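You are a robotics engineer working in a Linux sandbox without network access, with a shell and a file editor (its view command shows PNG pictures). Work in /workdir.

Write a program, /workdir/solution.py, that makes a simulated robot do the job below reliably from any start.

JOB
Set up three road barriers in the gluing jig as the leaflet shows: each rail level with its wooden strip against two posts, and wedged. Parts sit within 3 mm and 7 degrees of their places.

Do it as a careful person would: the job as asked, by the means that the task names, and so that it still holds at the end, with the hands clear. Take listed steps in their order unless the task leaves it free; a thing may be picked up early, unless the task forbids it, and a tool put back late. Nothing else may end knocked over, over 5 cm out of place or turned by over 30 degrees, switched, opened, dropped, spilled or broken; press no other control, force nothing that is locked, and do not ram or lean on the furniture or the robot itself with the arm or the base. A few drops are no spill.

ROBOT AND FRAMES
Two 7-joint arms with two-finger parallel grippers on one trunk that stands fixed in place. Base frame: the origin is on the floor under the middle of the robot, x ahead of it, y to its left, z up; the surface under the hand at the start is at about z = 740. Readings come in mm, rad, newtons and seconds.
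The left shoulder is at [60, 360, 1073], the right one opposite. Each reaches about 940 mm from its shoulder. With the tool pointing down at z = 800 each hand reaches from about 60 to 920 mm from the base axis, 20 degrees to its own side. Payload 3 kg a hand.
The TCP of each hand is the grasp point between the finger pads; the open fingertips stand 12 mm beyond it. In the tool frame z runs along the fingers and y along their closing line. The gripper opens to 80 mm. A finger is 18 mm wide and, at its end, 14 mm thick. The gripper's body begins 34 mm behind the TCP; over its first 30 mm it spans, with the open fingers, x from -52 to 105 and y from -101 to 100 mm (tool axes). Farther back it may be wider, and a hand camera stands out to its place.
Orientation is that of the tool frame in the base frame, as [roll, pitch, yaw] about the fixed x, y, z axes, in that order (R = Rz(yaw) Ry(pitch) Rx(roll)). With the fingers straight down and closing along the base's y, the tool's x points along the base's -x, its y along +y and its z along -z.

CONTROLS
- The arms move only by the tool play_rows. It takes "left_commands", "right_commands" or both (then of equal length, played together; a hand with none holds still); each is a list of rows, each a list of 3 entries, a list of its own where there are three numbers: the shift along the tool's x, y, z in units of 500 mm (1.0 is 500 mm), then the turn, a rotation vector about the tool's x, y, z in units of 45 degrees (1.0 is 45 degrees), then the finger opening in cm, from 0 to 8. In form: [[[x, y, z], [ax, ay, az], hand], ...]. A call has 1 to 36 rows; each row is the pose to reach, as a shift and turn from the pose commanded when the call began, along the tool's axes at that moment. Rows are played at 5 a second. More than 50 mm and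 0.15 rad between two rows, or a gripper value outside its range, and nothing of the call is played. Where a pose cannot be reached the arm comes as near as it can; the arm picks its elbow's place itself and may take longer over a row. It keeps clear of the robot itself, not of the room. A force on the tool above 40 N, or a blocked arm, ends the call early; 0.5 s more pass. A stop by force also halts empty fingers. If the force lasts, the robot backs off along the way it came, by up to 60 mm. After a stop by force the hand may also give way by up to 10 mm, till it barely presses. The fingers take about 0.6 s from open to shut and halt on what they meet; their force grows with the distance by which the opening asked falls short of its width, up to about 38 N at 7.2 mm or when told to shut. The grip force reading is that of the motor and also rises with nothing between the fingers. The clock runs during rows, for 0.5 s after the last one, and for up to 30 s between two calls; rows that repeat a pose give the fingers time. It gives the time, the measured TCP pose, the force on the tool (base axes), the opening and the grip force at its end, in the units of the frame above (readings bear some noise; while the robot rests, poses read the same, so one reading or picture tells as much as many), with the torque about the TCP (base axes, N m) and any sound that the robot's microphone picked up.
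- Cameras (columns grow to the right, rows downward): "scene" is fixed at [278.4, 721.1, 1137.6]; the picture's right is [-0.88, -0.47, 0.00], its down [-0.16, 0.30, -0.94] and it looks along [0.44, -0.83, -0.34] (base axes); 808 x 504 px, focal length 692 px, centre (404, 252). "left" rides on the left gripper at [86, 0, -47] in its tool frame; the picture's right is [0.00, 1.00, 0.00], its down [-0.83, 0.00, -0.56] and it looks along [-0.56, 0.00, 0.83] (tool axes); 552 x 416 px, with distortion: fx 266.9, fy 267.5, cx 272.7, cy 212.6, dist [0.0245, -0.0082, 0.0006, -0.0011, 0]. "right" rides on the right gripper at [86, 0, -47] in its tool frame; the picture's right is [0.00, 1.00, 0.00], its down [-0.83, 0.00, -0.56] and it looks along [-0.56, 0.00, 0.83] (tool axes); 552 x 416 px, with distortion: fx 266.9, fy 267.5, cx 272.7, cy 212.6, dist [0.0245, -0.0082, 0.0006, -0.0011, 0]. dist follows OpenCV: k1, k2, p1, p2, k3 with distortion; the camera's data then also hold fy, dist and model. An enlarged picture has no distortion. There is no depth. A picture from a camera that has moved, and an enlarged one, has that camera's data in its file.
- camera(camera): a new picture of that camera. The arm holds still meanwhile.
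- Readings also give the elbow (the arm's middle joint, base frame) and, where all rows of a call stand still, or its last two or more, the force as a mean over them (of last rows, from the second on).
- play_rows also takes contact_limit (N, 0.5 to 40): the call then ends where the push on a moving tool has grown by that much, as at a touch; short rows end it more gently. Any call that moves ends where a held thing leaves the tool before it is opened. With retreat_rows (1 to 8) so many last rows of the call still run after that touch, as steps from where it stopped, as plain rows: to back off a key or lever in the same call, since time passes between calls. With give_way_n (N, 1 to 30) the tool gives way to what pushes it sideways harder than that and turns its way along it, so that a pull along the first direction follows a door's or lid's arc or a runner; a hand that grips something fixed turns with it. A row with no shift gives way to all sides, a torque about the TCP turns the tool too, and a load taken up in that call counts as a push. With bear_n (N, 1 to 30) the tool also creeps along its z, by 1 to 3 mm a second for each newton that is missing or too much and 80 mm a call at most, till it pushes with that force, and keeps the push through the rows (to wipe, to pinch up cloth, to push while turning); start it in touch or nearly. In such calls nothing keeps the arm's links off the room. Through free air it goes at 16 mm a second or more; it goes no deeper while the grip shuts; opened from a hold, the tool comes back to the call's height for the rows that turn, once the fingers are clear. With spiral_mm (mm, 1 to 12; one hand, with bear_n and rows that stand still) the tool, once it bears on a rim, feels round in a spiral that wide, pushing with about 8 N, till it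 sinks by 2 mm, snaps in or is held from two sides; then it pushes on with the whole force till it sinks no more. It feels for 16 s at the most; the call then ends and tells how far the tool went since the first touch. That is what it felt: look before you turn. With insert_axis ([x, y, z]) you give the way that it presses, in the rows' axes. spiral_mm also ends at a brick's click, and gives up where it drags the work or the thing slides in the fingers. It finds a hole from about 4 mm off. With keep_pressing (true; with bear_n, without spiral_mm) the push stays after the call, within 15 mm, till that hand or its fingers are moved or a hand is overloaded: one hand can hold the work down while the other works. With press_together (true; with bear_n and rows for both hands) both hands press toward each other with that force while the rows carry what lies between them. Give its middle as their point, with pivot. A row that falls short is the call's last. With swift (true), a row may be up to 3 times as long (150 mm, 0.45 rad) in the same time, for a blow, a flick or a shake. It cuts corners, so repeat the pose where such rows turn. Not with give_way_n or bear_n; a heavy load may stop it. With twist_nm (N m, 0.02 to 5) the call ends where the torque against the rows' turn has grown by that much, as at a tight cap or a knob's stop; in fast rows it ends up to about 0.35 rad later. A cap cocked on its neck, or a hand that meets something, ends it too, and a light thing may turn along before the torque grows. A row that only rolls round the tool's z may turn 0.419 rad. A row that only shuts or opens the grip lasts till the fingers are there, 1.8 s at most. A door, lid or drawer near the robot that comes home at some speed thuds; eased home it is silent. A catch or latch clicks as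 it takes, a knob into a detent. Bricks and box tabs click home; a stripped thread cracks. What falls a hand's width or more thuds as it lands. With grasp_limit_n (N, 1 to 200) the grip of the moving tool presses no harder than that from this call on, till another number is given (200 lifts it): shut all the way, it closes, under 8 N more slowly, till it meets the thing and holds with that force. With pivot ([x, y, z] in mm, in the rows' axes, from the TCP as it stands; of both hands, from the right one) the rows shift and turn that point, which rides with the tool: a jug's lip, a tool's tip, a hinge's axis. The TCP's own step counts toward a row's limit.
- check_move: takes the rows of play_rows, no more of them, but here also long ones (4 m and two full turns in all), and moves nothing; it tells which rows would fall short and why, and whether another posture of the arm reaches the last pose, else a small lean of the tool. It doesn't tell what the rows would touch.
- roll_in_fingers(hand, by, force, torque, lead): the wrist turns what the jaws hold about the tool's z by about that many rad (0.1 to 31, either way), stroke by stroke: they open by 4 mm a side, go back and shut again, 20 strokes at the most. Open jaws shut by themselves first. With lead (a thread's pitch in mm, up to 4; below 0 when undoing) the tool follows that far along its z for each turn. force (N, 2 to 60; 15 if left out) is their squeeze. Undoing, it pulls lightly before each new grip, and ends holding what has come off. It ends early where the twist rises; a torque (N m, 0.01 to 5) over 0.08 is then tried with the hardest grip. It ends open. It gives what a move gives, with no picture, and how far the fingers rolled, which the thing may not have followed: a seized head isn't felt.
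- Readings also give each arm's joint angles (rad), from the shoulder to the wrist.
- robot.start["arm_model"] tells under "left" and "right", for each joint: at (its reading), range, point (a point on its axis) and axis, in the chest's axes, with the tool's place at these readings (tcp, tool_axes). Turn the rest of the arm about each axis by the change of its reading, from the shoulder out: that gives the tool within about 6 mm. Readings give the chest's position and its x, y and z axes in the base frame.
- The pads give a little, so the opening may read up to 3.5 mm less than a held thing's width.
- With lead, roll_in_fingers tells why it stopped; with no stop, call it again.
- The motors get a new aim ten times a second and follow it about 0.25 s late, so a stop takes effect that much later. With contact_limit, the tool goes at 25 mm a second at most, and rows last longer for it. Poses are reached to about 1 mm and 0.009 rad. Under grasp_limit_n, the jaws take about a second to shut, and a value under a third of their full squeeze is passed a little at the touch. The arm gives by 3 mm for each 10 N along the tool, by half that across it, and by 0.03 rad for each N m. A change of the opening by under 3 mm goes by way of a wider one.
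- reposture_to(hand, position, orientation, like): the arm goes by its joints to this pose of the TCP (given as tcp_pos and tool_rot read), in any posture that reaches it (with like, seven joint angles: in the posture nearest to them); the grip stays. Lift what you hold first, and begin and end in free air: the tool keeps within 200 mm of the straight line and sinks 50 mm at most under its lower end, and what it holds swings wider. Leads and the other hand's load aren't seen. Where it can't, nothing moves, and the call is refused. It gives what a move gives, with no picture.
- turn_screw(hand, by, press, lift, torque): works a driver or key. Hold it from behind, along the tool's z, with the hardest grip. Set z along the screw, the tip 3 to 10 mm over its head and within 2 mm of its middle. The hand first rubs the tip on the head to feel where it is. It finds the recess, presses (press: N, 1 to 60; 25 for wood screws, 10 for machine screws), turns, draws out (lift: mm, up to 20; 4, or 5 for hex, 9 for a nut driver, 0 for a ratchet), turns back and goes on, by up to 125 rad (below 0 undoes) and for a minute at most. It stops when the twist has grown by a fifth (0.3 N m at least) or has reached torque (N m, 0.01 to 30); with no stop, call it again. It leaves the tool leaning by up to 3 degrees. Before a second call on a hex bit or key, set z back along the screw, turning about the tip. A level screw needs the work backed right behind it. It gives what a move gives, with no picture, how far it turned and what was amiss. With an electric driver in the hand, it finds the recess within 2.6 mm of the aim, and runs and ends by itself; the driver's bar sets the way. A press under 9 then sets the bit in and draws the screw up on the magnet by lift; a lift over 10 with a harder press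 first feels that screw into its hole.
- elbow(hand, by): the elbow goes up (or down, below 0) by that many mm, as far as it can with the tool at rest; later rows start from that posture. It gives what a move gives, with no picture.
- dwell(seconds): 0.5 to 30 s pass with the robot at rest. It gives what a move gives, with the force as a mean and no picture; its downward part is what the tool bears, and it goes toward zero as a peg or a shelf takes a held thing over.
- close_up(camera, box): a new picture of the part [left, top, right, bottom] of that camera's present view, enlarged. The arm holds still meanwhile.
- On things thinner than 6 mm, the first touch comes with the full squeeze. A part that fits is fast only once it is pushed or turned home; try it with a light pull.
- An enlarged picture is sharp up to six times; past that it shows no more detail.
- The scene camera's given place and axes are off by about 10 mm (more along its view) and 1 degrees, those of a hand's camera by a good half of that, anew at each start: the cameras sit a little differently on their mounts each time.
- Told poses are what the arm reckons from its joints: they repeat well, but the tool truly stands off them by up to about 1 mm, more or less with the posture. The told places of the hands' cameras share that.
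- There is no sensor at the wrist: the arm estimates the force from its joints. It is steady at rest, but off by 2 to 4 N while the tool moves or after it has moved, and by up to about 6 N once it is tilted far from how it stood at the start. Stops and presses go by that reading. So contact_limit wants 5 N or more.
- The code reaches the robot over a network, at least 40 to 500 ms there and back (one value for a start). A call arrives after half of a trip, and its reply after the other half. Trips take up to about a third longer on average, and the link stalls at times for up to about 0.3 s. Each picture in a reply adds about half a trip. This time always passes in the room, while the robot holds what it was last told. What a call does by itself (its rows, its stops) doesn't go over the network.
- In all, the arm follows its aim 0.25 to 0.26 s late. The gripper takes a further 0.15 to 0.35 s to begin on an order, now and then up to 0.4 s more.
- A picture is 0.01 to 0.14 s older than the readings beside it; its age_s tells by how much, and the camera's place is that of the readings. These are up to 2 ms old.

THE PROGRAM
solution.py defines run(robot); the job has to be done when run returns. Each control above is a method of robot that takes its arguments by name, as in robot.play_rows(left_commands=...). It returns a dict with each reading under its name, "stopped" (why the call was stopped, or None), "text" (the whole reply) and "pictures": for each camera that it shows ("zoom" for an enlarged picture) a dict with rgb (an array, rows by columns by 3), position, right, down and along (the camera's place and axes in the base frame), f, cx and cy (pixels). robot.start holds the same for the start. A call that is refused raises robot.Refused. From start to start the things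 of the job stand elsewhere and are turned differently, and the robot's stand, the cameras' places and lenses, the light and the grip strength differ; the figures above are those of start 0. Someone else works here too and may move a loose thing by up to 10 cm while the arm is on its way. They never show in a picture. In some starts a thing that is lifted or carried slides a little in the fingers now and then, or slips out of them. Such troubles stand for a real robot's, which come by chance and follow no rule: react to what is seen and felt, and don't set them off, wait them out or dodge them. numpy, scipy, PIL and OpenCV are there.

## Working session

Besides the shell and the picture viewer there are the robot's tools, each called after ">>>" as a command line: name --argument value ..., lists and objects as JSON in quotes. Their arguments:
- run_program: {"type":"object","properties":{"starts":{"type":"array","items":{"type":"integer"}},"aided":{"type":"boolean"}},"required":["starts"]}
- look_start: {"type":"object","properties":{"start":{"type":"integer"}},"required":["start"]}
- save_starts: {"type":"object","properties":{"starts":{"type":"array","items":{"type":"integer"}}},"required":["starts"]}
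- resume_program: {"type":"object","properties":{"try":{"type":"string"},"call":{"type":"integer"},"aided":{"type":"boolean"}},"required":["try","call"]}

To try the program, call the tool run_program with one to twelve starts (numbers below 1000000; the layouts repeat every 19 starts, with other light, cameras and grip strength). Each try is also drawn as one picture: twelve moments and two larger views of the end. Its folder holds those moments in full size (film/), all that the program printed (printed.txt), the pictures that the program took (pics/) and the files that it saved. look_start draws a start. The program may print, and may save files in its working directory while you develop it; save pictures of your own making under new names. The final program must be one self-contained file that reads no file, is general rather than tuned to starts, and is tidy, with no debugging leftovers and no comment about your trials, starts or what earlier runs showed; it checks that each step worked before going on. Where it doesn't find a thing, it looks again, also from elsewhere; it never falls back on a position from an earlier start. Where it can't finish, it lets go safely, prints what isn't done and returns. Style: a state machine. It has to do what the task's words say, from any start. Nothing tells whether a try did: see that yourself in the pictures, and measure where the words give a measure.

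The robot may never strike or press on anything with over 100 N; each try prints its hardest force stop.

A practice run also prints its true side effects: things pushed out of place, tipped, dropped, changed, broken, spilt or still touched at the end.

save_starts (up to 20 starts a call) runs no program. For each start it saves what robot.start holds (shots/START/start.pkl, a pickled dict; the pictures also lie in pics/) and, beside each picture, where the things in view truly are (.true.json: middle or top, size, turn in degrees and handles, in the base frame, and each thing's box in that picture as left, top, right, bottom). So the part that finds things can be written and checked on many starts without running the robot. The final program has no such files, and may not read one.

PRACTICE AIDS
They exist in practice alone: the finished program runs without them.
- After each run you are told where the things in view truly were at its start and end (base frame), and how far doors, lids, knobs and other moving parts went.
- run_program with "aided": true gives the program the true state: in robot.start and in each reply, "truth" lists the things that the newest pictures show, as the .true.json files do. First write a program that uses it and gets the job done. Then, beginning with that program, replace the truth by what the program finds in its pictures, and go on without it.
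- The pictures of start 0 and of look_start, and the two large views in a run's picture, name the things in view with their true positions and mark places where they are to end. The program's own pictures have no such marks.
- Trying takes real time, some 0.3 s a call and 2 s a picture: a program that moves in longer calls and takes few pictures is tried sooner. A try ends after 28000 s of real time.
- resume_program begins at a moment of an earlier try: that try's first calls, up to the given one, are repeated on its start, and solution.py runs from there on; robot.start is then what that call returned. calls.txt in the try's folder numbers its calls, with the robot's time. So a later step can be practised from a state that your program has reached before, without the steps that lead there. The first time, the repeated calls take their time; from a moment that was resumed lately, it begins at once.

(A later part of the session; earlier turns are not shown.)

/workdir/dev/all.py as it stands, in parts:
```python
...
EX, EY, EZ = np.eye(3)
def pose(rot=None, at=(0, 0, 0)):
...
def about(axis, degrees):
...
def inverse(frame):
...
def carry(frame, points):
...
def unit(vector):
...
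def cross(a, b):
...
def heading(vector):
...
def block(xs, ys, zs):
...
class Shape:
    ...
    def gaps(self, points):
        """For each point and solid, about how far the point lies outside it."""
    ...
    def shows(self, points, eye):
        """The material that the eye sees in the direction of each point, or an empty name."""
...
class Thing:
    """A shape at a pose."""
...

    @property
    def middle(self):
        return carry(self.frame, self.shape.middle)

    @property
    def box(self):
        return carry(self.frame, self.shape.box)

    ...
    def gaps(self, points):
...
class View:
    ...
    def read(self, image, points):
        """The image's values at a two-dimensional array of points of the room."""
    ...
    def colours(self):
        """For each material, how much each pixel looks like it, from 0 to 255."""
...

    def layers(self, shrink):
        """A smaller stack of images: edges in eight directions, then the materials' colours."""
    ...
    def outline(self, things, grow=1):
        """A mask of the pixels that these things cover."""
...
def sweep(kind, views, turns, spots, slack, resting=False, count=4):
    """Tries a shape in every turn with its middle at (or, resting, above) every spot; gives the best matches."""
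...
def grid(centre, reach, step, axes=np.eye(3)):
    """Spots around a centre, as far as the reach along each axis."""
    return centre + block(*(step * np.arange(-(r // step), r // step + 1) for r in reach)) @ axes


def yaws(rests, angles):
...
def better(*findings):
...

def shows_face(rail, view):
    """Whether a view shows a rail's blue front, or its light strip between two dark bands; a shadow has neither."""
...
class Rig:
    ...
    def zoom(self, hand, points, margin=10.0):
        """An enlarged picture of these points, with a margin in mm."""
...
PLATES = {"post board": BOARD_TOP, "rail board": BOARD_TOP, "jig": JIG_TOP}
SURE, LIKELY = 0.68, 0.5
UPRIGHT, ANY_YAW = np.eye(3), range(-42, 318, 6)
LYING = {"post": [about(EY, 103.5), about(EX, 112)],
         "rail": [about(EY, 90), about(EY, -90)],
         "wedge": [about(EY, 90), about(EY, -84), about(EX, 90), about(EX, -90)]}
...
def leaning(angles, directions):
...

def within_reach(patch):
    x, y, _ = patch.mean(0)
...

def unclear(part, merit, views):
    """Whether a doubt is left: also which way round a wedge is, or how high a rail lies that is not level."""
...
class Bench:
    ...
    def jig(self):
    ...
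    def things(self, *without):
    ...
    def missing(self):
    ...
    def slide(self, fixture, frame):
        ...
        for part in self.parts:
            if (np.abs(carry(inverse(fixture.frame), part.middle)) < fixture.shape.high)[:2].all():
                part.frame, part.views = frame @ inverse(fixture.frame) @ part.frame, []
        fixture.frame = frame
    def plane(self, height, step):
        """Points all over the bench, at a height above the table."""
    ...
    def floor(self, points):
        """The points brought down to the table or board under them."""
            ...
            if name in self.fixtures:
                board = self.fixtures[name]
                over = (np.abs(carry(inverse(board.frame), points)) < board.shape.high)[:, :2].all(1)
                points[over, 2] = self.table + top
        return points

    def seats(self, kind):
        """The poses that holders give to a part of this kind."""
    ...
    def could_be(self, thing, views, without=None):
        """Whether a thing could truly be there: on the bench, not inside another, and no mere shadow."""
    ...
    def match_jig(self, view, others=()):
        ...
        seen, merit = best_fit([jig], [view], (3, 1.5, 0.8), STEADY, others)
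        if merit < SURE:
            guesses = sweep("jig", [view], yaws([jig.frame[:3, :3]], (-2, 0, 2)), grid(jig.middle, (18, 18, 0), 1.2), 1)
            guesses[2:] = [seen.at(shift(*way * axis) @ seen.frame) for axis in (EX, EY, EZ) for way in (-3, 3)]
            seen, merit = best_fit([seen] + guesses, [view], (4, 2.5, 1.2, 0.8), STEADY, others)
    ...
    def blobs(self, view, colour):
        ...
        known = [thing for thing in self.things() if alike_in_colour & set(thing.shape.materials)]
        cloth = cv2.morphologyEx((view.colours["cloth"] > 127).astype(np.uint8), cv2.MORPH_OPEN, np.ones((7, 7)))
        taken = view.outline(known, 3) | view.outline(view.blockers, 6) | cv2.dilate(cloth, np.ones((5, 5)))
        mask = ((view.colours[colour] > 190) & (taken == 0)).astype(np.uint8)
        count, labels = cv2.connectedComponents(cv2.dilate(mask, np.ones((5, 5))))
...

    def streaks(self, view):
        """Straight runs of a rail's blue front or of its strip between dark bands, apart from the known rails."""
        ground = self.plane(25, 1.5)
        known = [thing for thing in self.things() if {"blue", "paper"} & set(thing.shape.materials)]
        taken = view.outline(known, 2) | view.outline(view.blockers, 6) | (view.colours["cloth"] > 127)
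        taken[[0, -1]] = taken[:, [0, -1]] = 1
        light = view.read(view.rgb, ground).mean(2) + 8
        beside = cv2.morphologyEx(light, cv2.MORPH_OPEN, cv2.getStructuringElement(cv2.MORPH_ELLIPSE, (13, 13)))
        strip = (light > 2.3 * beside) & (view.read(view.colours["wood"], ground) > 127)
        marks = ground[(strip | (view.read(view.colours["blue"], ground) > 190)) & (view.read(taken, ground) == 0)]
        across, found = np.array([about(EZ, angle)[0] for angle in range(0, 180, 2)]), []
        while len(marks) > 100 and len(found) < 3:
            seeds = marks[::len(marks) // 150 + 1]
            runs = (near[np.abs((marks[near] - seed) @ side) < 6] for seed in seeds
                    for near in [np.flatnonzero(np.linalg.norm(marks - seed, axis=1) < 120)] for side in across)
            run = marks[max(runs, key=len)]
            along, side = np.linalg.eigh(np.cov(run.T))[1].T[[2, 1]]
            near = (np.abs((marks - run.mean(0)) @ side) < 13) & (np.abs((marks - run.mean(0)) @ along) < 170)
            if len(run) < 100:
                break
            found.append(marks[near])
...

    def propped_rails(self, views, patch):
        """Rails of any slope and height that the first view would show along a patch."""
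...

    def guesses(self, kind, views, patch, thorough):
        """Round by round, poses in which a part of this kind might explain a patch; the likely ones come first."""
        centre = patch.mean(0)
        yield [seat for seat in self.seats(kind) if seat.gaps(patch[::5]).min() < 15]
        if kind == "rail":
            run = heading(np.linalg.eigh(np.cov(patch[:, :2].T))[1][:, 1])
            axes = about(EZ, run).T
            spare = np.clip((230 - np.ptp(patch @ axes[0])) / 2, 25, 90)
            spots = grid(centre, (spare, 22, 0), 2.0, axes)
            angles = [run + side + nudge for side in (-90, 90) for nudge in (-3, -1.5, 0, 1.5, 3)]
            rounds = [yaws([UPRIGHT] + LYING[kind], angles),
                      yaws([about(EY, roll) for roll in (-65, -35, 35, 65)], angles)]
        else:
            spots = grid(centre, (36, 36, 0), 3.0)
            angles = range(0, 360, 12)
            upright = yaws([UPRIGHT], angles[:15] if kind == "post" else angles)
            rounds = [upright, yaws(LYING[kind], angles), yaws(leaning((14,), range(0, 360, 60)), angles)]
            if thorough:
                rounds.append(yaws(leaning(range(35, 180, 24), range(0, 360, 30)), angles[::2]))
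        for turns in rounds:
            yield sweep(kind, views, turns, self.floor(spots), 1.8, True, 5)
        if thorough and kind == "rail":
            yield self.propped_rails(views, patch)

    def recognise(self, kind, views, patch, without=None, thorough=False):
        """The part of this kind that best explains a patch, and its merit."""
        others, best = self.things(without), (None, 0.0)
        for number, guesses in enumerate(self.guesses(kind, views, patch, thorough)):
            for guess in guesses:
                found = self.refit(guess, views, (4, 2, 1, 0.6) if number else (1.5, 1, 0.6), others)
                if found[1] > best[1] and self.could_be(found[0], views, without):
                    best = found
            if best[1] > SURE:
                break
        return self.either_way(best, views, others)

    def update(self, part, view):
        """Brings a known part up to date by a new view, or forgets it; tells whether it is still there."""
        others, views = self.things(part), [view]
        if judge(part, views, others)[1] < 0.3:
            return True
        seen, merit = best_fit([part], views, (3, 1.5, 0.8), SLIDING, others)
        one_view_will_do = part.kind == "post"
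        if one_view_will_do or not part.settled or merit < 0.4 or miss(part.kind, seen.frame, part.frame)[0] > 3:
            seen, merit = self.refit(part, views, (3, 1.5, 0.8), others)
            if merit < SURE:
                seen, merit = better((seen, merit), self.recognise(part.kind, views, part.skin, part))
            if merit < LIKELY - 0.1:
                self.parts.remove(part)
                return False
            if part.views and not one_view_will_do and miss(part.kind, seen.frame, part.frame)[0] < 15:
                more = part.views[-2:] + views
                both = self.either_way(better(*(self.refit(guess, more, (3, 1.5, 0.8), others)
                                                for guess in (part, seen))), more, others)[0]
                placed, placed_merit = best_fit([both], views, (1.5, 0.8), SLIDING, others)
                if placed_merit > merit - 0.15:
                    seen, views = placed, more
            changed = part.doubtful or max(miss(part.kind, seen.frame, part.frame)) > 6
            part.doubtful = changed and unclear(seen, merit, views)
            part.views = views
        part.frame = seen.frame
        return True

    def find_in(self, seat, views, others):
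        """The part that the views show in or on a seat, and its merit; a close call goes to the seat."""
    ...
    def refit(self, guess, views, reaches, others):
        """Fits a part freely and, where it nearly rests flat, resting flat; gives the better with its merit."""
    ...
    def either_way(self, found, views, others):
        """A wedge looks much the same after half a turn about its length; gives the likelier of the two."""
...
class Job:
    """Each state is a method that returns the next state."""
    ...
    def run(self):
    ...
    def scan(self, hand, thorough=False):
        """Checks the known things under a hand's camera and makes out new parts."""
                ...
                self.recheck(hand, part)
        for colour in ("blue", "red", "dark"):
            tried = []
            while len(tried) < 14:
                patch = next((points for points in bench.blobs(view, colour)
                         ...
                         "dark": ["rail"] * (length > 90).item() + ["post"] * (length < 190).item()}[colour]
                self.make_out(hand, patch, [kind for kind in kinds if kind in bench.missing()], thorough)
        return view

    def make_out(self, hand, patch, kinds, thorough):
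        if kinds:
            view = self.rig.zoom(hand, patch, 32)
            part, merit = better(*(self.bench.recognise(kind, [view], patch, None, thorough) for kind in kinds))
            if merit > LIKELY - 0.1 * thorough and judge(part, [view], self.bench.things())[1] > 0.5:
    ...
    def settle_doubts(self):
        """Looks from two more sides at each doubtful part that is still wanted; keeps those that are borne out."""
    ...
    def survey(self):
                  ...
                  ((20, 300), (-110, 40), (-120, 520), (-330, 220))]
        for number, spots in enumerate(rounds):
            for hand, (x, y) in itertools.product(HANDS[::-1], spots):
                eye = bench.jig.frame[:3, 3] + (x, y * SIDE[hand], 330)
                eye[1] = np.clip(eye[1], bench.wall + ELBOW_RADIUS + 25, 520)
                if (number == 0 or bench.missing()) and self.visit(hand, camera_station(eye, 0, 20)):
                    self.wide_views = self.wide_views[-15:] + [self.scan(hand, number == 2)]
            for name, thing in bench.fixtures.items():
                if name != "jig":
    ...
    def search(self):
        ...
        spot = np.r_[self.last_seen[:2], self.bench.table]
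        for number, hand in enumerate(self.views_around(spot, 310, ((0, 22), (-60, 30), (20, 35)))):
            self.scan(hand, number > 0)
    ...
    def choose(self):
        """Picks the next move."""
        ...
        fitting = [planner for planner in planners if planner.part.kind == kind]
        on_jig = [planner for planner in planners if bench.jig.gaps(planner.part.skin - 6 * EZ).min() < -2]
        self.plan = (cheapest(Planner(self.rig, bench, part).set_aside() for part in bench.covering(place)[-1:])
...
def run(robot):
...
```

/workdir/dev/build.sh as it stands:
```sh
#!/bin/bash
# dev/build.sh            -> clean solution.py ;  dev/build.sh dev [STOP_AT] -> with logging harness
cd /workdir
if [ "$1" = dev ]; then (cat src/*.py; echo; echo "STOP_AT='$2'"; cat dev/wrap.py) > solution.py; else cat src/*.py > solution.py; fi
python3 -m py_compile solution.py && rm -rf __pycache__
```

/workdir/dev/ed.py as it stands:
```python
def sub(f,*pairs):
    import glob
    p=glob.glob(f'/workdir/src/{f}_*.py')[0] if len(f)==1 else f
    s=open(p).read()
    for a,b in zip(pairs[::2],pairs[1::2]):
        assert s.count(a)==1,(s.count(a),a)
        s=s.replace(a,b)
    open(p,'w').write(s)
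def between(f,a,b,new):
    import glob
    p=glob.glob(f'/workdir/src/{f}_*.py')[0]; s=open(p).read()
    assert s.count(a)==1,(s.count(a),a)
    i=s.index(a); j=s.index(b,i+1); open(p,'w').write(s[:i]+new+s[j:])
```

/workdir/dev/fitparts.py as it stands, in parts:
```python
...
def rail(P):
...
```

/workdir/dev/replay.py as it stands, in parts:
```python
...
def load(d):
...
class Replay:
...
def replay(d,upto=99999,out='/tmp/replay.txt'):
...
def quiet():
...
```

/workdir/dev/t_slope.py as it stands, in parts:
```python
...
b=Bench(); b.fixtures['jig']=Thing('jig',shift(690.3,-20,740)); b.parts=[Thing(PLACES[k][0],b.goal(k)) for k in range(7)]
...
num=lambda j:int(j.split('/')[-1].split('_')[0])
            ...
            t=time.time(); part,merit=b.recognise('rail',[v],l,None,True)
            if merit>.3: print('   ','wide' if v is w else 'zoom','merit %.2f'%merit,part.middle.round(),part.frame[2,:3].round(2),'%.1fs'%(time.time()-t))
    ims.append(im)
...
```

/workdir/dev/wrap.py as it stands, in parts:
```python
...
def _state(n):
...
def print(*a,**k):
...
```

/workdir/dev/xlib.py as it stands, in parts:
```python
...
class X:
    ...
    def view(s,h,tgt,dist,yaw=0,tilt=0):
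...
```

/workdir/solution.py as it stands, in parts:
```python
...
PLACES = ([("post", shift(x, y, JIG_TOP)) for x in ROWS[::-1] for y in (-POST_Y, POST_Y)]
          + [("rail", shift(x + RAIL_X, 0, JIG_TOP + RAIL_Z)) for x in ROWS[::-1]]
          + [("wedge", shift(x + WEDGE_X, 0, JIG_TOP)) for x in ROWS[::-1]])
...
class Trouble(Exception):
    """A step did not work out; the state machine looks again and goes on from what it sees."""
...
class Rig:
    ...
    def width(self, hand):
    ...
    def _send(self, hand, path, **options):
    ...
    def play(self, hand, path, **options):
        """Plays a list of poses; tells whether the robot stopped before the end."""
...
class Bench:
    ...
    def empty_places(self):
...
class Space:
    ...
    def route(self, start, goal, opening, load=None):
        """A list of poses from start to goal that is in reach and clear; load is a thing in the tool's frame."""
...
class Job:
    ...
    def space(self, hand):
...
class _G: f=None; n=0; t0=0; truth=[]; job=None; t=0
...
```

View /tmp/m.png

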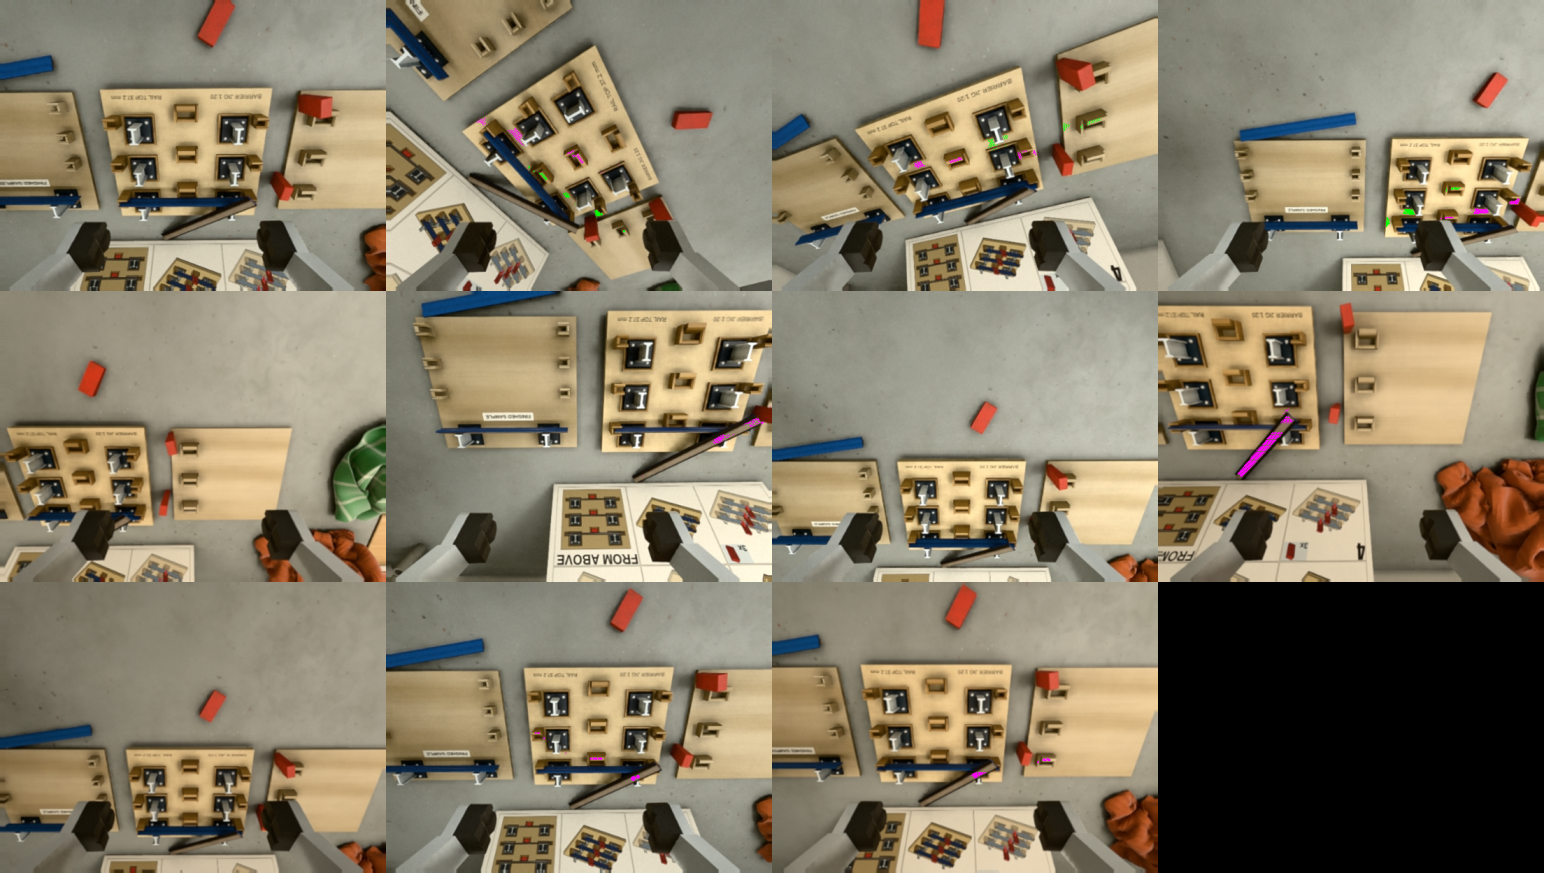

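```bash
cd /workdir; python3 - <<'E'
exec(open('/workdir/dev/ed.py').read())
between('f','    def streaks(self, view):','    def propped_rails(','''    def streaks(self, view):
        """Long straight runs of dark or blue that nothing known accounts for, each as points on the bench."""
        ground = self.plane(25, 1.5)
        known = [thing for thing in self.things() if thing.kind not in PLATES]
        taken = view.outline(known, 3) | view.outline(view.blockers, 6) | view.cloths
        taken[[0, -1]] = taken[:, [0, -1]] = 1
        light = view.read(view.rgb, ground).mean(2) / np.percentile(view.rgb[::4, ::4], 60)
        dark = cv2.morphologyEx(light, cv2.MORPH_OPEN, cv2.getStructuringElement(cv2.MORPH_ELLIPSE, (11, 11))) < 0.4
        marks = ground[(dark | (view.read(view.colours["blue"], ground) > 190)) & (view.read(taken, ground) == 0)]
        found = []
        while len(marks) > 50 and len(found) < 4:
            length, middle, axes = longest_run(marks)
            if length < 70:
                break
            near = (np.abs((marks - middle) @ axes.T) < (150, 14, 1)).all(1)
            found.append(marks[near])
            marks = marks[~near]
        return list(filter(within_reach, found))

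''')
sub('f','''def unclear(part''','''def longest_run(points):
    """The straight line along which these level points leave the fewest gaps: its filled length, a point and axes."""
    runs = []
    for angle in range(0, 180, 2):
        axes = about(EZ, angle).T
        flat = points @ axes.T
        cells = ((flat - flat.min(0)) // 3).astype(int)
        filled = np.zeros(cells.max(0)[:2] + 1, np.float32)
        filled[cells[:, 0], cells[:, 1]] = 1
        lengths = cv2.boxFilter(filled, -1, (3, 51), normalize=False, borderType=cv2.BORDER_CONSTANT)
        best = np.r_[np.unravel_index(lengths.argmax(), lengths.shape), -0.5]
        runs.append((lengths.max(), (flat.min(0) + 3 * best + 1.5) @ axes, axes))
    return max(runs, key=lambda run: run[0])


def unclear(part''','''        cloth = cv2.morphologyEx((view.colours["cloth"] > 127).astype(np.uint8), cv2.MORPH_OPEN, np.ones((7, 7)))
        taken = view.outline(known, 3) | view.outline(view.blockers, 6) | cv2.dilate(cloth, np.ones((5, 5)))
''','''        taken = view.outline(known, 3) | view.outline(view.blockers, 6) | view.cloths
''')
sub('c','''    def layers(self, shrink):''','''    @property
    def cloths(self):
        """A mask of the pixels that show cloth."""
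        cloth = cv2.morphologyEx((self.colours["cloth"] > 127).astype(np.uint8), cv2.MORPH_OPEN, np.ones((7, 7)))
        return cv2.dilate(cloth, np.ones((5, 5)))

    def layers(self, shrink):''')
E
export OMP_NUM_THREADS=1; rm -f /tmp/m.png; time timeout 400 python3 dev/t_slope.py
```

```text
560 right jig 0.61 4 0.5s [958, 807, 358, 555] lines; zoom cover 0.83
    zoom merit 0.47 [803.  21. 752.] [0.78 0.02 0.62] 2.5s
567 right jig 0.64 4 0.5s [880, 1081, 906, 325] lines; zoom cover 0.81
574 right jig 0.58 4 0.5s [742, 835, 461, 289] lines; zoom cover 0.93
    zoom merit 0.59 [817.  28. 746.] [ 0.89 -0.    0.46] 2.9s
586 right jig 0.59 2 0.4s [865, 532] lines; zoom cover 0.20
601 left jig 0.57 4 0.5s [631, 426, 452, 643] lines; zoom cover -0.01
613 right jig 0.63 2 0.5s [905, 488] lines; zoom cover 0.69
    zoom merit 0.68 [802.   8. 769.] [ 0.97  0.26 -0.03] 2.5s
627 right jig 0.56 4 0.3s [764, 335, 466, 385] lines; zoom cover 0.99
    zoom merit 0.66 [802.   2. 776.] [ 0.95  0.32 -0.05] 2.9s
639 left jig 0.59 2 0.3s [1183, 576] lines; zoom cover 0.99
    zoom merit 0.72 [805.  -6. 768.] [0.97 0.23 0.02] 1.0s
652 left jig 0.59 4 0.4s [803, 369, 482, 391] lines; zoom cover 0.99
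    zoom merit 0.50 [796.  33. 763.] [ 0.88 -0.04  0.47] 2.8s
671 right jig 0.63 4 0.5s [837, 775, 370, 622] lines; zoom cover 0.99
    zoom merit 0.73 [799.   2. 777.] [ 0.95  0.32 -0.02] 2.6s
704 left jig 0.60 3 0.4s [938, 327, 535] lines; zoom cover 0.99
    zoom merit 0.71 [800.   2. 774.] [ 0.95  0.32 -0.  ] 2.8s
real	0m51.405s
user	0m49.609s
sys	0m0.586s
```

View /tmp/m.png

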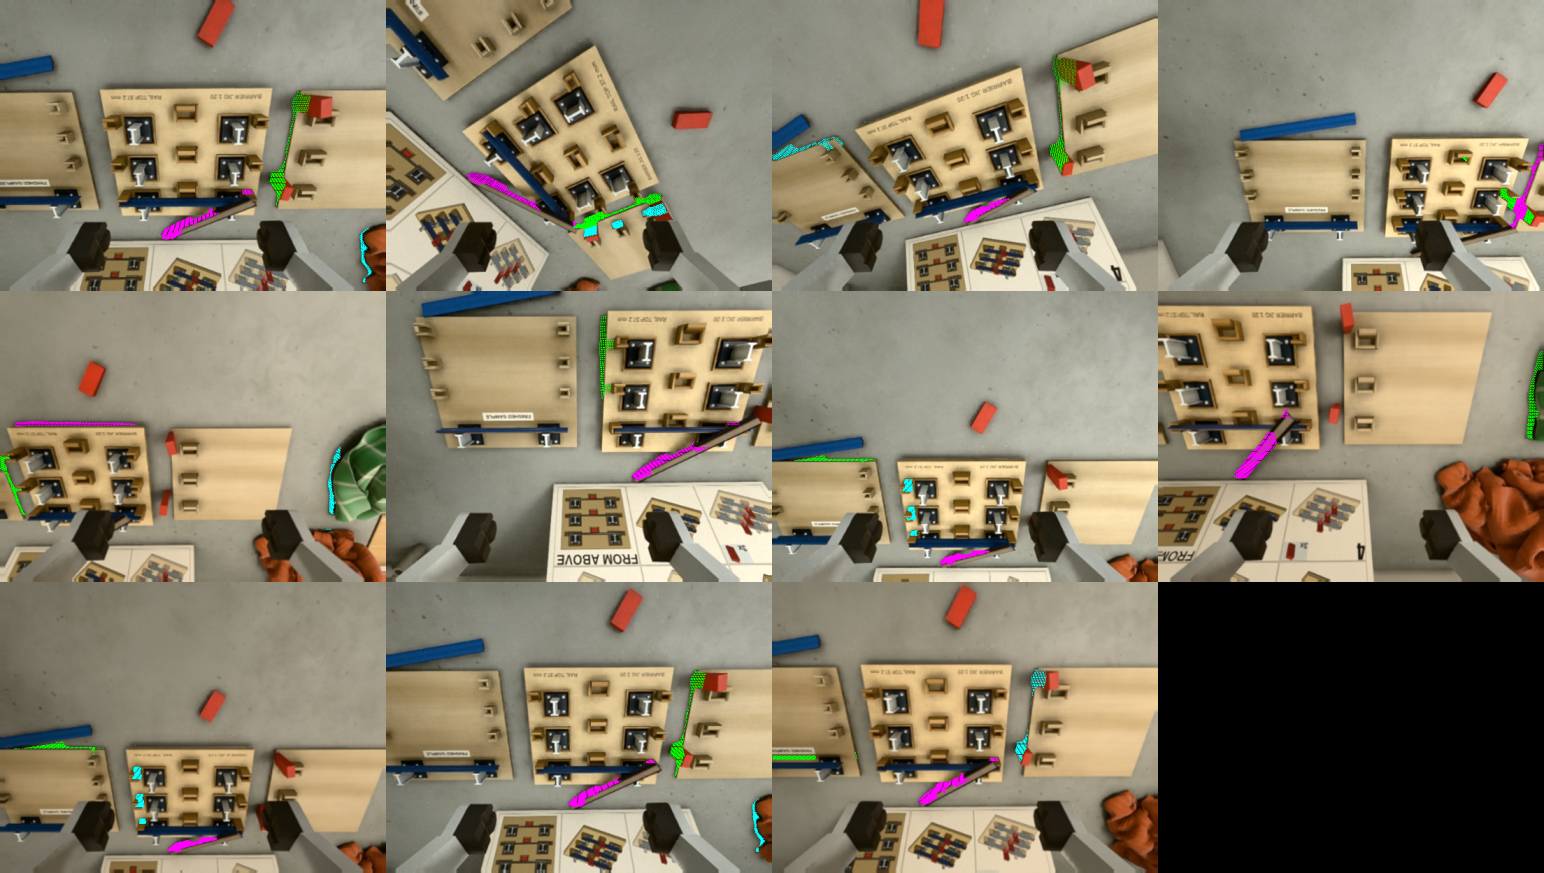

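```bash
cd /workdir; python3 - <<'E'
exec(open('/workdir/dev/ed.py').read())
between('f','    def propped_rails(','    def guesses(','')
between('f','    def guesses(','    def update(','''    def recognise(self, kind, views, patch, without=None, thorough=False):
        """The part of this kind that best explains a patch, and its merit; likely poses are tried first."""
        others, centre = self.things(without), patch.mean(0)
        if kind == "rail":
            run = heading(np.linalg.eigh(np.cov(patch[:, :2].T))[1][:, 1])
            axes = about(EZ, run).T
            spare = np.clip((230 - np.ptp(patch @ axes[0])) / 2, 25, 90)
            spots = grid(centre, (spare, 22, 0), 2.0, axes)
            nudges = np.linspace(-7.5, 7.5, 11) if thorough else np.linspace(-3, 3, 5)
            angles = [run + side + nudge for side in (-90, 90) for nudge in nudges]
            rounds = [yaws([UPRIGHT] + LYING[kind], angles),
                      yaws([about(EY, roll) for roll in (-65, -35, 35, 65)], angles)]
        else:
            spots = grid(centre, (36, 36, 0), 3.0)
            angles = range(0, 360, 12)
            upright = yaws([UPRIGHT], angles[:15] if kind == "post" else angles)
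            rounds = [upright, yaws(LYING[kind], angles), yaws(leaning((14,), range(0, 360, 60)), angles)]
            if thorough:
                rounds.append(yaws(leaning(range(35, 180, 24), range(0, 360, 30)), angles[::2]))
        spots, best, fitted = self.floor(spots), (None, 0.0), []
        for turns in [None] + rounds:
            if turns is None:
                guesses = [seat for seat in self.seats(kind) if seat.gaps(patch[::5]).min() < 15]
            else:
                guesses = sweep(kind, views, turns, spots, 1.8, True, 5)
            for guess in guesses:
                fitted.append(self.refit(guess, views, (1.5, 1, 0.6) if turns is None else (4, 2, 1, 0.6), others))
                if fitted[-1][1] > best[1] and self.could_be(fitted[-1][0], views, without):
                    best = fitted[-1]
            if best[1] > SURE:
                break
        if thorough and kind == "rail":
            return better(best, self.propped(better(*fitted)[0], views, without))
        return self.either_way(best, views, others)

    def propped(self, rail, views, without=None):
        """The best of the rails that look like this one in the first view, at any slope and distance."""
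        ray = unit(rail.middle - views[0].eye)
        aside = unit(cross(rail.frame[:3, 1], ray))
        turns = [about(aside, slope) @ rail.frame[:3, :3] @ about(EY, roll)
                 for slope in range(-42, 43, 3) for roll in (-20, 0, 20)]
        spots = grid(rail.middle, (66, 66, 0), 3.0, np.array([ray, cross(aside, ray), aside]))
        found = [self.refit(guess, views, (3, 1.5, 0.8), self.things(without))
                 for guess in sweep("rail", views, turns, spots, 1.2, False, 5)]
        return better((None, 0.0), *(finding for finding in found if self.could_be(finding[0], views, without)))

''')
s=open('dev/t_slope.py').read()
s=s.replace("            if merit>.3: print(","            if merit>.3: OUT.append((num(j),part,v)); print(").replace("ims=[]","ims=[]; OUT=[]")
s+='''
for i,(k,part,v) in enumerate(OUT):
    vs=[v]+[OUT[(i+d)%len(OUT)][2] for d in (2,5)]; t=time.time(); p,m=b.propped(part,vs)
    print(k,'3 views %.2f'%m,p and (p.middle.round(),p.frame[2,:3].round(2)),'%.1fs'%(time.time()-t))
pickle.dump((b,p),open('/tmp/b110.pkl','wb'))
'''
open('dev/t_slope.py','w').write(s)
E
export OMP_NUM_THREADS=1; rm -f /tmp/m.png; time timeout 400 python3 dev/t_slope.py
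```

```text
560 right jig 0.61 4 0.5s [958, 807, 358, 555] lines; zoom cover 0.83
    zoom merit 0.56 [808.  22. 746.] [ 0.8  -0.01  0.59] 3.9s
567 right jig 0.64 4 0.5s [880, 1081, 906, 325] lines; zoom cover 0.81
574 right jig 0.58 4 0.5s [742, 835, 461, 289] lines; zoom cover 0.93
    zoom merit 0.59 [817.  28. 746.] [ 0.89 -0.    0.46] 4.4s
586 right jig 0.59 2 0.3s [865, 532] lines; zoom cover 0.20
601 left jig 0.57 4 0.4s [631, 426, 452, 643] lines; zoom cover -0.01
613 right jig 0.63 2 0.6s [905, 488] lines; zoom cover 0.69
    zoom merit 0.59 [806.  15. 748.] [ 0.79 -0.    0.62] 3.5s
627 right jig 0.56 4 0.4s [764, 335, 466, 385] lines; zoom cover 0.99
639 left jig 0.59 2 0.3s [1183, 576] lines; zoom cover 0.99
    zoom merit 0.87 [799.   0. 774.] [0.95 0.32 0.01] 2.7s
652 left jig 0.59 4 0.4s [803, 369, 482, 391] lines; zoom cover 0.99
    zoom merit 0.50 [796.  33. 763.] [ 0.88 -0.04  0.47] 3.7s
671 right jig 0.63 4 0.4s [837, 775, 370, 622] lines; zoom cover 0.99
704 left jig 0.60 3 0.4s [938, 327, 535] lines; zoom cover 0.99
    zoom merit 0.44 [813.   8. 752.] [1.   0.09 0.  ] 3.7s
560 3 views 0.25 (array([789.,   6., 775.]), array([0.7 , 0.27, 0.66])) 6.3s
574 3 views 0.35 (array([801.,  -2., 771.]), array([0.95, 0.3 , 0.03])) 6.0s
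613 3 views 0.00 None 6.3s
639 3 views 0.71 (array([798.,   2., 778.]), array([ 0.94,  0.33, -0.02])) 7.5s
652 3 views 0.00 None 6.7s
704 3 views 0.56 (array([798.,   2., 777.]), array([ 0.94,  0.33, -0.02])) 7.5s
real	1m41.344s
user	1m32.152s
sys	0m8.000s
```

```bash
cd /workdir; python3 - <<'E'
exec(open('/workdir/dev/ed.py').read())
between('f','    def recognise(','    def update(','''    def guesses(self, kind, views, patch, thorough):
        """Round by round, poses in which a part of this kind might explain a patch; the likely ones come first."""
        centre = patch.mean(0)
        yield [seat for seat in self.seats(kind) if seat.gaps(patch[::5]).min() < 15]
        if kind == "rail":
            run = heading(np.linalg.eigh(np.cov(patch[:, :2].T))[1][:, 1])
            axes = about(EZ, run).T
            spare = np.clip((230 - np.ptp(patch @ axes[0])) / 2, 25, 90)
            spots = grid(centre, (spare, 22, 0), 2.0, axes)
            angles = [run + side + nudge for side in (-90, 90) for nudge in (-3, -1.5, 0, 1.5, 3)]
            rounds = [yaws([UPRIGHT] + LYING[kind], angles),
                      yaws([about(EY, roll) for roll in (-65, -35, 35, 65)], angles)]
        else:
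            spots = grid(centre, (36, 36, 0), 3.0)
            angles = range(0, 360, 12)
            upright = yaws([UPRIGHT], angles[:15] if kind == "post" else angles)
            rounds = [upright, yaws(LYING[kind], angles), yaws(leaning((14,), range(0, 360, 60)), angles)]
            if thorough:
                rounds.append(yaws(leaning(range(35, 180, 24), range(0, 360, 30)), angles[::2]))
        for turns in rounds:
            yield sweep(kind, views, turns, self.floor(spots), 1.8, True, 5)
        if thorough and kind == "rail":
            level = Thing(kind, pose(about(EZ, grain(views[0], centre, run) - 90), centre))
            yield sum((look_alikes(level, views, [slope], range(0, 360, 20), (36, 90, 12), (18, 6, 2), 1)
                       for slope in range(-30, 31, 10)), [])

    def recognise(self, kind, views, patch, without=None, thorough=False):
        """The part of this kind that best explains a patch, and its merit."""
        best = None, 0.0
        for number, guesses in enumerate(self.guesses(kind, views, patch, thorough)):
            best = better(best, self.likeliest(guesses, views, (4, 2, 1, 0.6) if number else (1.5, 1, 0.6), without))
            if best[1] > SURE:
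                break
        if thorough and kind == "rail" and best[0]:
            best = better(best, self.propped(best[0], views, without))
        return self.either_way(best, views, self.things(without))

    def likeliest(self, guesses, views, reaches, without):
        """Fits each guess; gives the best that could truly be there, and its merit."""
        found = [self.refit(guess, views, reaches, self.things(without)) for guess in guesses]
        return next((finding for finding in sorted(found, key=lambda finding: -finding[1])
                     if self.could_be(finding[0], views, without)), (None, 0.0))

    def propped(self, rail, views, without=None):
        """Settles the slope and height of a rail whose line the first view has given."""
        guesses = look_alikes(rail, views, range(-42, 43, 3), range(-40, 41, 20), (60, 60, 0), (3, 4, 1), 5)
        return self.likeliest(guesses, views, (3, 1.5, 0.8), without)

''')
sub('c','''    """Spots around a centre, as far as the reach along each axis."""
    return centre + block(*(step * np.arange(-(r // step), r // step + 1) for r in reach)) @ axes
''','''    """Spots around a centre, as far as the reach along each axis; the step is one for all axes or one for each."""
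    return centre + block(*(s * np.arange(-(r // s), r // s + 1) for r, s in np.broadcast(reach, step))) @ axes
''','''def shows_face(''','''def grain(view, centre, run):
    """The heading, near a given one, in which the edges run that a view shows around a point."""
    def sharpness(angle):
        tone = view.read(view.tone, grid(centre, (40, 20, 0), (2, 0.5, 1), about(EZ, angle).T).reshape(41, -1, 3))
        return (np.diff(tone.mean(0), axis=0) ** 2).sum()

    return max(run + np.arange(-10, 10.1, 0.5), key=sharpness)


def look_alikes(rail, views, slopes, rolls, reach, step, count):
    """Sweeps a rail along the first view's line of sight, along its own line there and across it."""
    ray = unit(rail.middle - views[0].eye)
    aside = unit(cross(rail.frame[:3, 1], ray))
    turns = [about(aside, slope) @ rail.frame[:3, :3] @ about(EY, roll) for slope in slopes for roll in rolls]
    spots = grid(rail.middle, reach, step, np.array([ray, cross(aside, ray), aside]))
    return sweep("rail", views, turns, spots, 1.5, False, count)


def shows_face(''')
E
export OMP_NUM_THREADS=1; rm -f /tmp/m.png; time timeout 500 python3 dev/t_slope.py
```

```text
560 right jig 0.61 4 1.0s [958, 807, 358, 555] lines; zoom cover 0.83
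    zoom merit 0.47 [803.  21. 752.] [0.78 0.02 0.62] 6.9s
567 right jig 0.64 4 0.5s [880, 1081, 906, 325] lines; zoom cover 0.81
    zoom merit 0.58 [819.  23. 744.] [0.89 0.   0.45] 5.9s
574 right jig 0.58 4 0.5s [742, 835, 461, 289] lines; zoom cover 0.93
    zoom merit 0.59 [817.  28. 746.] [ 0.89 -0.    0.46] 6.8s
586 right jig 0.59 2 0.3s [865, 532] lines; zoom cover 0.20
601 left jig 0.57 4 0.5s [631, 426, 452, 643] lines; zoom cover -0.01
613 right jig 0.63 2 0.5s [905, 488] lines; zoom cover 0.69
    zoom merit 0.64 [804.  12. 764.] [ 0.98  0.18 -0.03] 6.2s
627 right jig 0.56 4 0.5s [764, 335, 466, 385] lines; zoom cover 0.99
    zoom merit 0.69 [781.   0. 793.] [ 0.94  0.35 -0.03] 7.1s
639 left jig 0.59 2 0.3s [1183, 576] lines; zoom cover 0.99
    zoom merit 0.87 [799.   0. 774.] [0.95 0.32 0.01] 3.0s
652 left jig 0.59 4 0.4s [803, 369, 482, 391] lines; zoom cover 0.99
    zoom merit 0.50 [796.  33. 763.] [ 0.88 -0.04  0.47] 6.5s
671 right jig 0.63 4 0.5s [837, 775, 370, 622] lines; zoom cover 0.99
    zoom merit 0.72 [791.  -1. 788.] [ 0.93  0.36 -0.01] 6.4s
704 left jig 0.60 3 0.4s [938, 327, 535] lines; zoom cover 0.99
    zoom merit 0.72 [798.   2. 778.] [0.94 0.33 0.01] 6.6s
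560 3 views 0.00 None 5.5s
567 3 views 0.00 None 6.0s
574 3 views 0.00 None 6.5s
613 3 views 0.71 (array([798.,   2., 778.]), array([ 0.94,  0.33, -0.02])) 6.4s
627 3 views 0.54 (array([799.,   2., 777.]), array([ 0.95,  0.32, -0.03])) 5.4s
639 3 views 0.73 (array([798.,   2., 779.]), array([ 0.94,  0.33, -0.03])) 6.4s
652 3 views 0.00 None 5.6s
671 3 views 0.69 (array([797.,   1., 780.]), array([ 0.94,  0.33, -0.02])) 5.8s
704 3 views 0.65 (array([798.,   0., 779.]), array([ 0.95,  0.32, -0.  ])) 6.3s
real	2m19.751s
user	2m15.326s
sys	0m1.212s
```

```bash
cd /workdir; python3 - <<'E'
exec(open('/workdir/dev/ed.py').read())
sub('h','''                self.make_out(hand, patch, [kind for kind in kinds if kind in bench.missing()], thorough)
        return view

    def make_out(self, hand, patch, kinds, thorough):
        if kinds:
            view = self.rig.zoom(hand, patch, 32)
''','''                self.make_out(hand, patch, kinds, thorough)
        return view

    def make_out(self, hand, patch, kinds, thorough):
        """Looks closely at a patch and notes the part, of one of these kinds and still missing, that it shows."""
        kinds = [kind for kind in kinds if kind in self.bench.missing()]
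        if kinds:
            view = self.rig.zoom(hand, patch, 70 if thorough and kinds == ["rail"] else 32)
''','''        for colour in ("blue", "red", "dark"):
            tried = []
''','''        for patch in bench.streaks(view) if thorough else ():
            self.make_out(hand, patch, ["rail"], thorough)
        for colour in ("blue", "red", "dark"):
            tried = []
''','''                if merit < SURE:
                    seen, merit = better((seen, merit), bench.recognise(part.kind, views, part.skin, None, True))
''','''                if merit < SURE and part.kind == "rail":
                    seen, merit = better((seen, merit), bench.propped(part, part.views[-1:] + views))
                if merit < SURE:
                    seen, merit = better((seen, merit), bench.recognise(part.kind, views, part.skin, None, True))
''','''                    self.wide_views = self.wide_views[-15:] + [self.scan(hand, number == 2)]
''','''                    self.wide_views = self.wide_views[-15:] + [self.scan(hand, thorough)]
                    if thorough:
                        self.settle_doubts()
''','''        for number, spots in enumerate(rounds):
''','''        for number, spots in enumerate(rounds):
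            thorough = spots is rounds[-1]
''','''((0, 22), (-60, 30), (20, 35)))):''','''((0, 22), (-60, 30), (-20, 2), (20, 35)))):''')
E
cat > dev/t_plan110.py <<'E'
exec(open('/workdir/dev/replay.py').read()); quiet()
b,p=pickle.load(open('/tmp/b110.pkl','rb')); b.parts.append(p)
job=Job(Replay('runs/026_start41',0)); job.bench=job.rig.bench=b; b.wall=-700; job.calibrated=True
t=time.time(); print(job.choose().__name__, time.time()-t); print(_state('fetch')(job))
E
export OMP_NUM_THREADS=1; python3 dev/t_plan110.py 2>&1 | tail -3
```

```text
    if _tm.time()-_G.t0>3000: _print('DEV TIME LIMIT'); raise _Stop
                                                        ^^^^^^^^^^^
_Stop
```

```bash
cd /workdir; sed -i 's/quiet()$/quiet(); _G.t0=time.time()/' dev/t_plan110.py; export OMP_NUM_THREADS=1; python3 dev/t_plan110.py 2>&1 | tail -3; cat dev/b_plan.py
```

```text
fetch 9.593466520309448
FETCH right rail [ 561.  -307.   743.4] tilt 90.0 yaw 9.0 | true d 83.4 tilt 0 yaw -4.0 cost 44 grip [-12.  75.   0.] w21 open 35 lean 0 place 7 goal [687. -20. 784.] HANDOVER
"""random dead-end test of the planner: b_plan.py job kind seed count [onjig]"""
exec(open('/workdir/dev/replay.py').read()); quiet()
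name,kind,seed,count=sys.argv[1],sys.argv[2],int(sys.argv[3]),int(sys.argv[4]); onjig=len(sys.argv)>5
job=restore(name); b=job.bench; job.leeway=0
for t in b.things(): t.shape=SHAPES[t.kind]
def dropped(t):
    t.frame[2,3]+=b.table+80-t.bottom
    while t.bottom>b.table+.01 and min(o.gaps(t.skin[::2]).min() for o in b.things())>.3: t.frame[2,3]-=.5
    return t
def scene(i):
    rng=np.random.default_rng(seed*1000+i)
    place=int(rng.choice([p for p in range(12) if PLACES[p][0]==kind]))
    b.parts=[Thing(PLACES[p][0],b.goal(p)) for p in range(place)]
    b.parts+=[Thing(k,b.fixtures[n].frame@f) for n,k,f in HOLDERS if k=='wedge'!=kind]
    b.failures=[]; b.cloth_give=6; job.set_downs=[]; job.moves=0
    while 1:
        rest=LYING[kind][rng.integers(len(LYING[kind]))]
        R=about(EZ,rng.uniform(0,360))@rest
        if onjig: R=spin(rng.normal(0,.3 if kind!='rail' else .05,3))@R; at=b.jig.middle+rng.uniform(-110,110,3)
        else: at=np.array([rng.uniform(430,b.jig.middle[0]+130),b.jig.middle[1]+rng.uniform(-400,450),0])
        t=dropped(Thing(kind,pose(R,at-R@SHAPES[kind].middle)))
        if np.linalg.norm(b.cloth[:,:2]-t.middle[:2],axis=1).min()<30 or t.middle[0]>830: continue
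        if onjig:
            near=[o for o in b.things() if np.linalg.norm(o.middle-t.middle)<o.shape.radius+t.shape.radius+40]
            P=np.vstack([o.skin for o in near]); P=P[(np.linalg.norm(P-t.middle,axis=1)<t.shape.radius+60)&(P[:,2]>b.table+5)]
            for k in range(700):
                u=t.at(shift(*rng.normal(0,1.2,3)-(0,0,.5))@turned(t.frame,spin(rng.normal(0,1,3)*(.05 if kind!='rail' else .012)+(kind=='rail')*t.frame[:3,1]*rng.normal(0,.08)),t.middle))
                Q=P[np.linalg.norm(P-u.middle,axis=1)<t.shape.radius]
                if u.middle[2]<t.middle[2] and u.bottom>b.table and(not len(Q) or u.gaps(Q).min()>0): t=u
        if onjig or abs(b.floor([t.middle])[0,2]-t.bottom)<1: break
    b.parts.append(t); return t,place
if __name__=='__main__' and count:
  for i in eval(os.environ.get("ONLY","range(count)")):
    t,place=scene(i); s='%2d place %d %s:'%(i,place,_desc(t)); t0=time.time(); _G.t0=t0
    for step in range(16):
        try: job.choose()
        except Trouble: s+=' DEAD'; break
        p=job.plan; s+=' %s%s%d'%(p.hand[0],'' if p.part is t else '*'+p.part.kind,p.cost)+('>t%d'%tilt(p.goal) if p.place is None else '')
        if p.place is not None:
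            p.part.frame=b.goal(p.place)
            if len(b.empty_places())<12-place: break
            continue
        f=p.goal
        if p.sliding: s+='S'; p.part.frame=f; continue
        if p.part.kind!='rail' and tilt(f)<45: f=pose(about(EZ,heading(f[:,0])),(*f[:2,3],b.table))
        elif np.allclose(f[2,:3],p.part.frame[2,:3]) or p.part.kind=='rail' and abs(f[2,2])>.9:
            s+='='
        p.part.frame=f; job.set_downs.append((p.part.kind,p.part.middle))
    else: s+=' LOOP'
    print(s,'%.0fs'%(time.time()-t0),flush=True)
```

```bash
cd /workdir; python3 - <<'E'
exec(open('/workdir/dev/ed.py').read())
sub('h','''if bench.jig.gaps(planner.part.skin - 6 * EZ).min() < -2]''','''if over(bench.jig, planner.part.skin, 2).any()]''')
sub('f','''def within_reach(''','''def over(fixture, points, inset=0.0):
    """Which points lie over a fixture's ground plan."""
    return (np.abs(carry(inverse(fixture.frame), points)) < fixture.shape.high - inset)[..., :2].all(-1)


def within_reach(''','''            if (np.abs(carry(inverse(fixture.frame), part.middle)) < fixture.shape.high)[:2].all():
''','''            if over(fixture, part.middle):
''','''                board = self.fixtures[name]
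                over = (np.abs(carry(inverse(board.frame), points)) < board.shape.high)[:, :2].all(1)
                points[over, 2] = self.table + top
''','''                points[over(self.fixtures[name], points), 2] = self.table + top
''')
E
export OMP_NUM_THREADS=1; python3 dev/t_plan110.py 2>&1 | tail -3; for r in 025_start37 026_start52 022_start15 022_start16; do grep -B3 -A1 'STOP.*left the tool' runs/$r/log.txt | cut -c1-110 | grep -E 'SET_IN|STOP|HAND_OVER|SET_DOWN'; done; python3 - <<'E'
exec(open('/workdir/dev/replay.py').read())
for r in ('025_start37','026_start52','025_start55','024_start24','026_start74'):
    s,C=load('runs/'+r)
    for i,(n,k,o) in enumerate(C):
        if o.get('stopped') and 'left the tool' in o['stopped']:
            h='left' if 'left_commands' in k else 'right'
            print(r,i,h,len(k[h+'_commands']),o['stopped'][:18],np.round(o[h+'_tcp_pos']),o[h+'_grip_width'])
E
```

```text
fetch 4.887833118438721
FETCH right rail [797.8   0.4 778.9] tilt 90.3 yaw 44.0 | true d 409.1 tilt 0 yaw -4.0 cost 46 grip [ 4. 75.  1.] w21 open 35 lean 22 place 7 goal [687. -20. 784.] HANDOVER
500 1342 STOP stopped in row 7 (right hand): the held thing left the tool; the commanded pose is now the measu
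602 1524 SET_IN
603 1526 STOP stopped in row 8 (left hand): the held thing left the tool; the commanded pose is now the measur
293 1795 STOP stopped in row 1 (left hand): the held thing left the tool; the commanded pose is now the measur
327 1888 SET_IN
329 1892 STOP stopped in row 4 (right hand): the held thing left the tool; the commanded pose is now the measu
273  498 SET_IN
274  500 STOP stopped in row 10 (left hand): the held thing left the tool; the commanded pose is now the measu
459  856 STOP stopped in row 3 (right hand): the held thing left the tool; the commanded pose is now the measu
273  474 SET_IN
274  476 STOP stopped in row 11 (left hand): the held thing left the tool; the commanded pose is now the measu
303  522 STOP stopped in row 3 (left hand): the held thing left the tool; the commanded pose is now the measur
470  873 STOP stopped in row 6 (right hand): the held thing left the tool; the commanded pose is now the measu
025_start37 499 right 7 stopped in row 7 ( [ 512. -368.  901.] 0.0
025_start37 602 left 9 stopped in row 8 ( [688. -85. 891.] 0.0
026_start52 292 left 4 stopped in row 1 ( [630. 131. 788.] 22.3
026_start52 328 right 6 stopped in row 4 ( [ 673. -227.  904.] 0.0
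025_start55 373 right 4 stopped in row 1 ( [ 709. -102.  864.] 0.0
025_start55 617 right 4 stopped in row 4 ( [598.   4. 890.] 0.0
025_start55 679 right 4 stopped in row 4 ( [469.  -9. 890.] 0.0
025_start55 716 right 10 stopped in row 8 ( [537.   9. 826.] 0.0
024_start24 270 left 4 stopped in row 3 ( [759. 257. 783.] 22.4
026_start74 261 left 9 stopped in row 9 ( [762. -99. 864.] 0.0
```

```bash
cd /workdir; cat > dev/drops.py <<'E'
# ---- development only: let parts fall on purpose to exercise the recovery
import os as _os, re as _re
_START=int((_re.findall(r'start(\d+)',_os.getcwd()) or [0])[0])
_RNG=np.random.default_rng(_START); _LEFT=dict(DROPS) if _START>=200 else {}
_go=Job.go
def _go2(self,hand,goal):
    import sys
    if self.load and hand==self.hand and sys._getframe(1).f_code.co_name=='set_in' and _LEFT.get(self.load.kind,0)>0:
        kind=self.load.kind; todo=sum(PLACES[p][0]==kind for p in self.bench.empty_places())
        if _RNG.random()<_LEFT[kind]/(_LEFT[kind]+todo-1):
            _LEFT[kind]-=1; rig=self.rig
            path=self.space(hand).route(rig.aims[hand],goal,rig.width(hand),self.load)
            path=path[:max(1,int(len(path)*_RNG.uniform(.4,1.1)))]
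            if path[:-3]: rig.play(hand,path[:-3])
            rig.openings[hand]=rig.width(hand)+_RNG.uniform(2,8); rig.play(hand,path[-3:]+path[-1:]*3)
            rig.openings[hand]=0; rig._send(hand,[rig.aims[hand]]*5)
            _log('DROP',kind,rig.aims[hand][:3,3].round())
            raise Trouble('test drop of a '+kind)
    return _go(self,hand,goal)
Job.go=_go2
E
cat > dev/build_drops.sh <<'E'
#!/bin/bash
cd /workdir; dev/build.sh dev; (echo "DROPS=dict(post=$1,rail=$2,wedge=$3)"; cat dev/drops.py) >> solution.py
sed -i "s/_G.t0>3000/_G.t0>${4:-3600} or s.troubles>18/" solution.py; python3 -m py_compile solution.py && rm -rf __pycache__
E
chmod +x dev/build_drops.sh; cat dev/src_v10b/*.py > dev/solution_v10_clean.py; cmp dev/solution_v10_clean.py runs/028_start110/solution.py; dev/build_drops.sh 2 3 1 3300; grep -n "DEV TIME" solution.py; awk 'length>120' src/*.py
```

```text
2570:    if _tm.time()-_G.t0>3300 or s.troubles>18: _print('DEV TIME LIMIT'); raise _Stop
```

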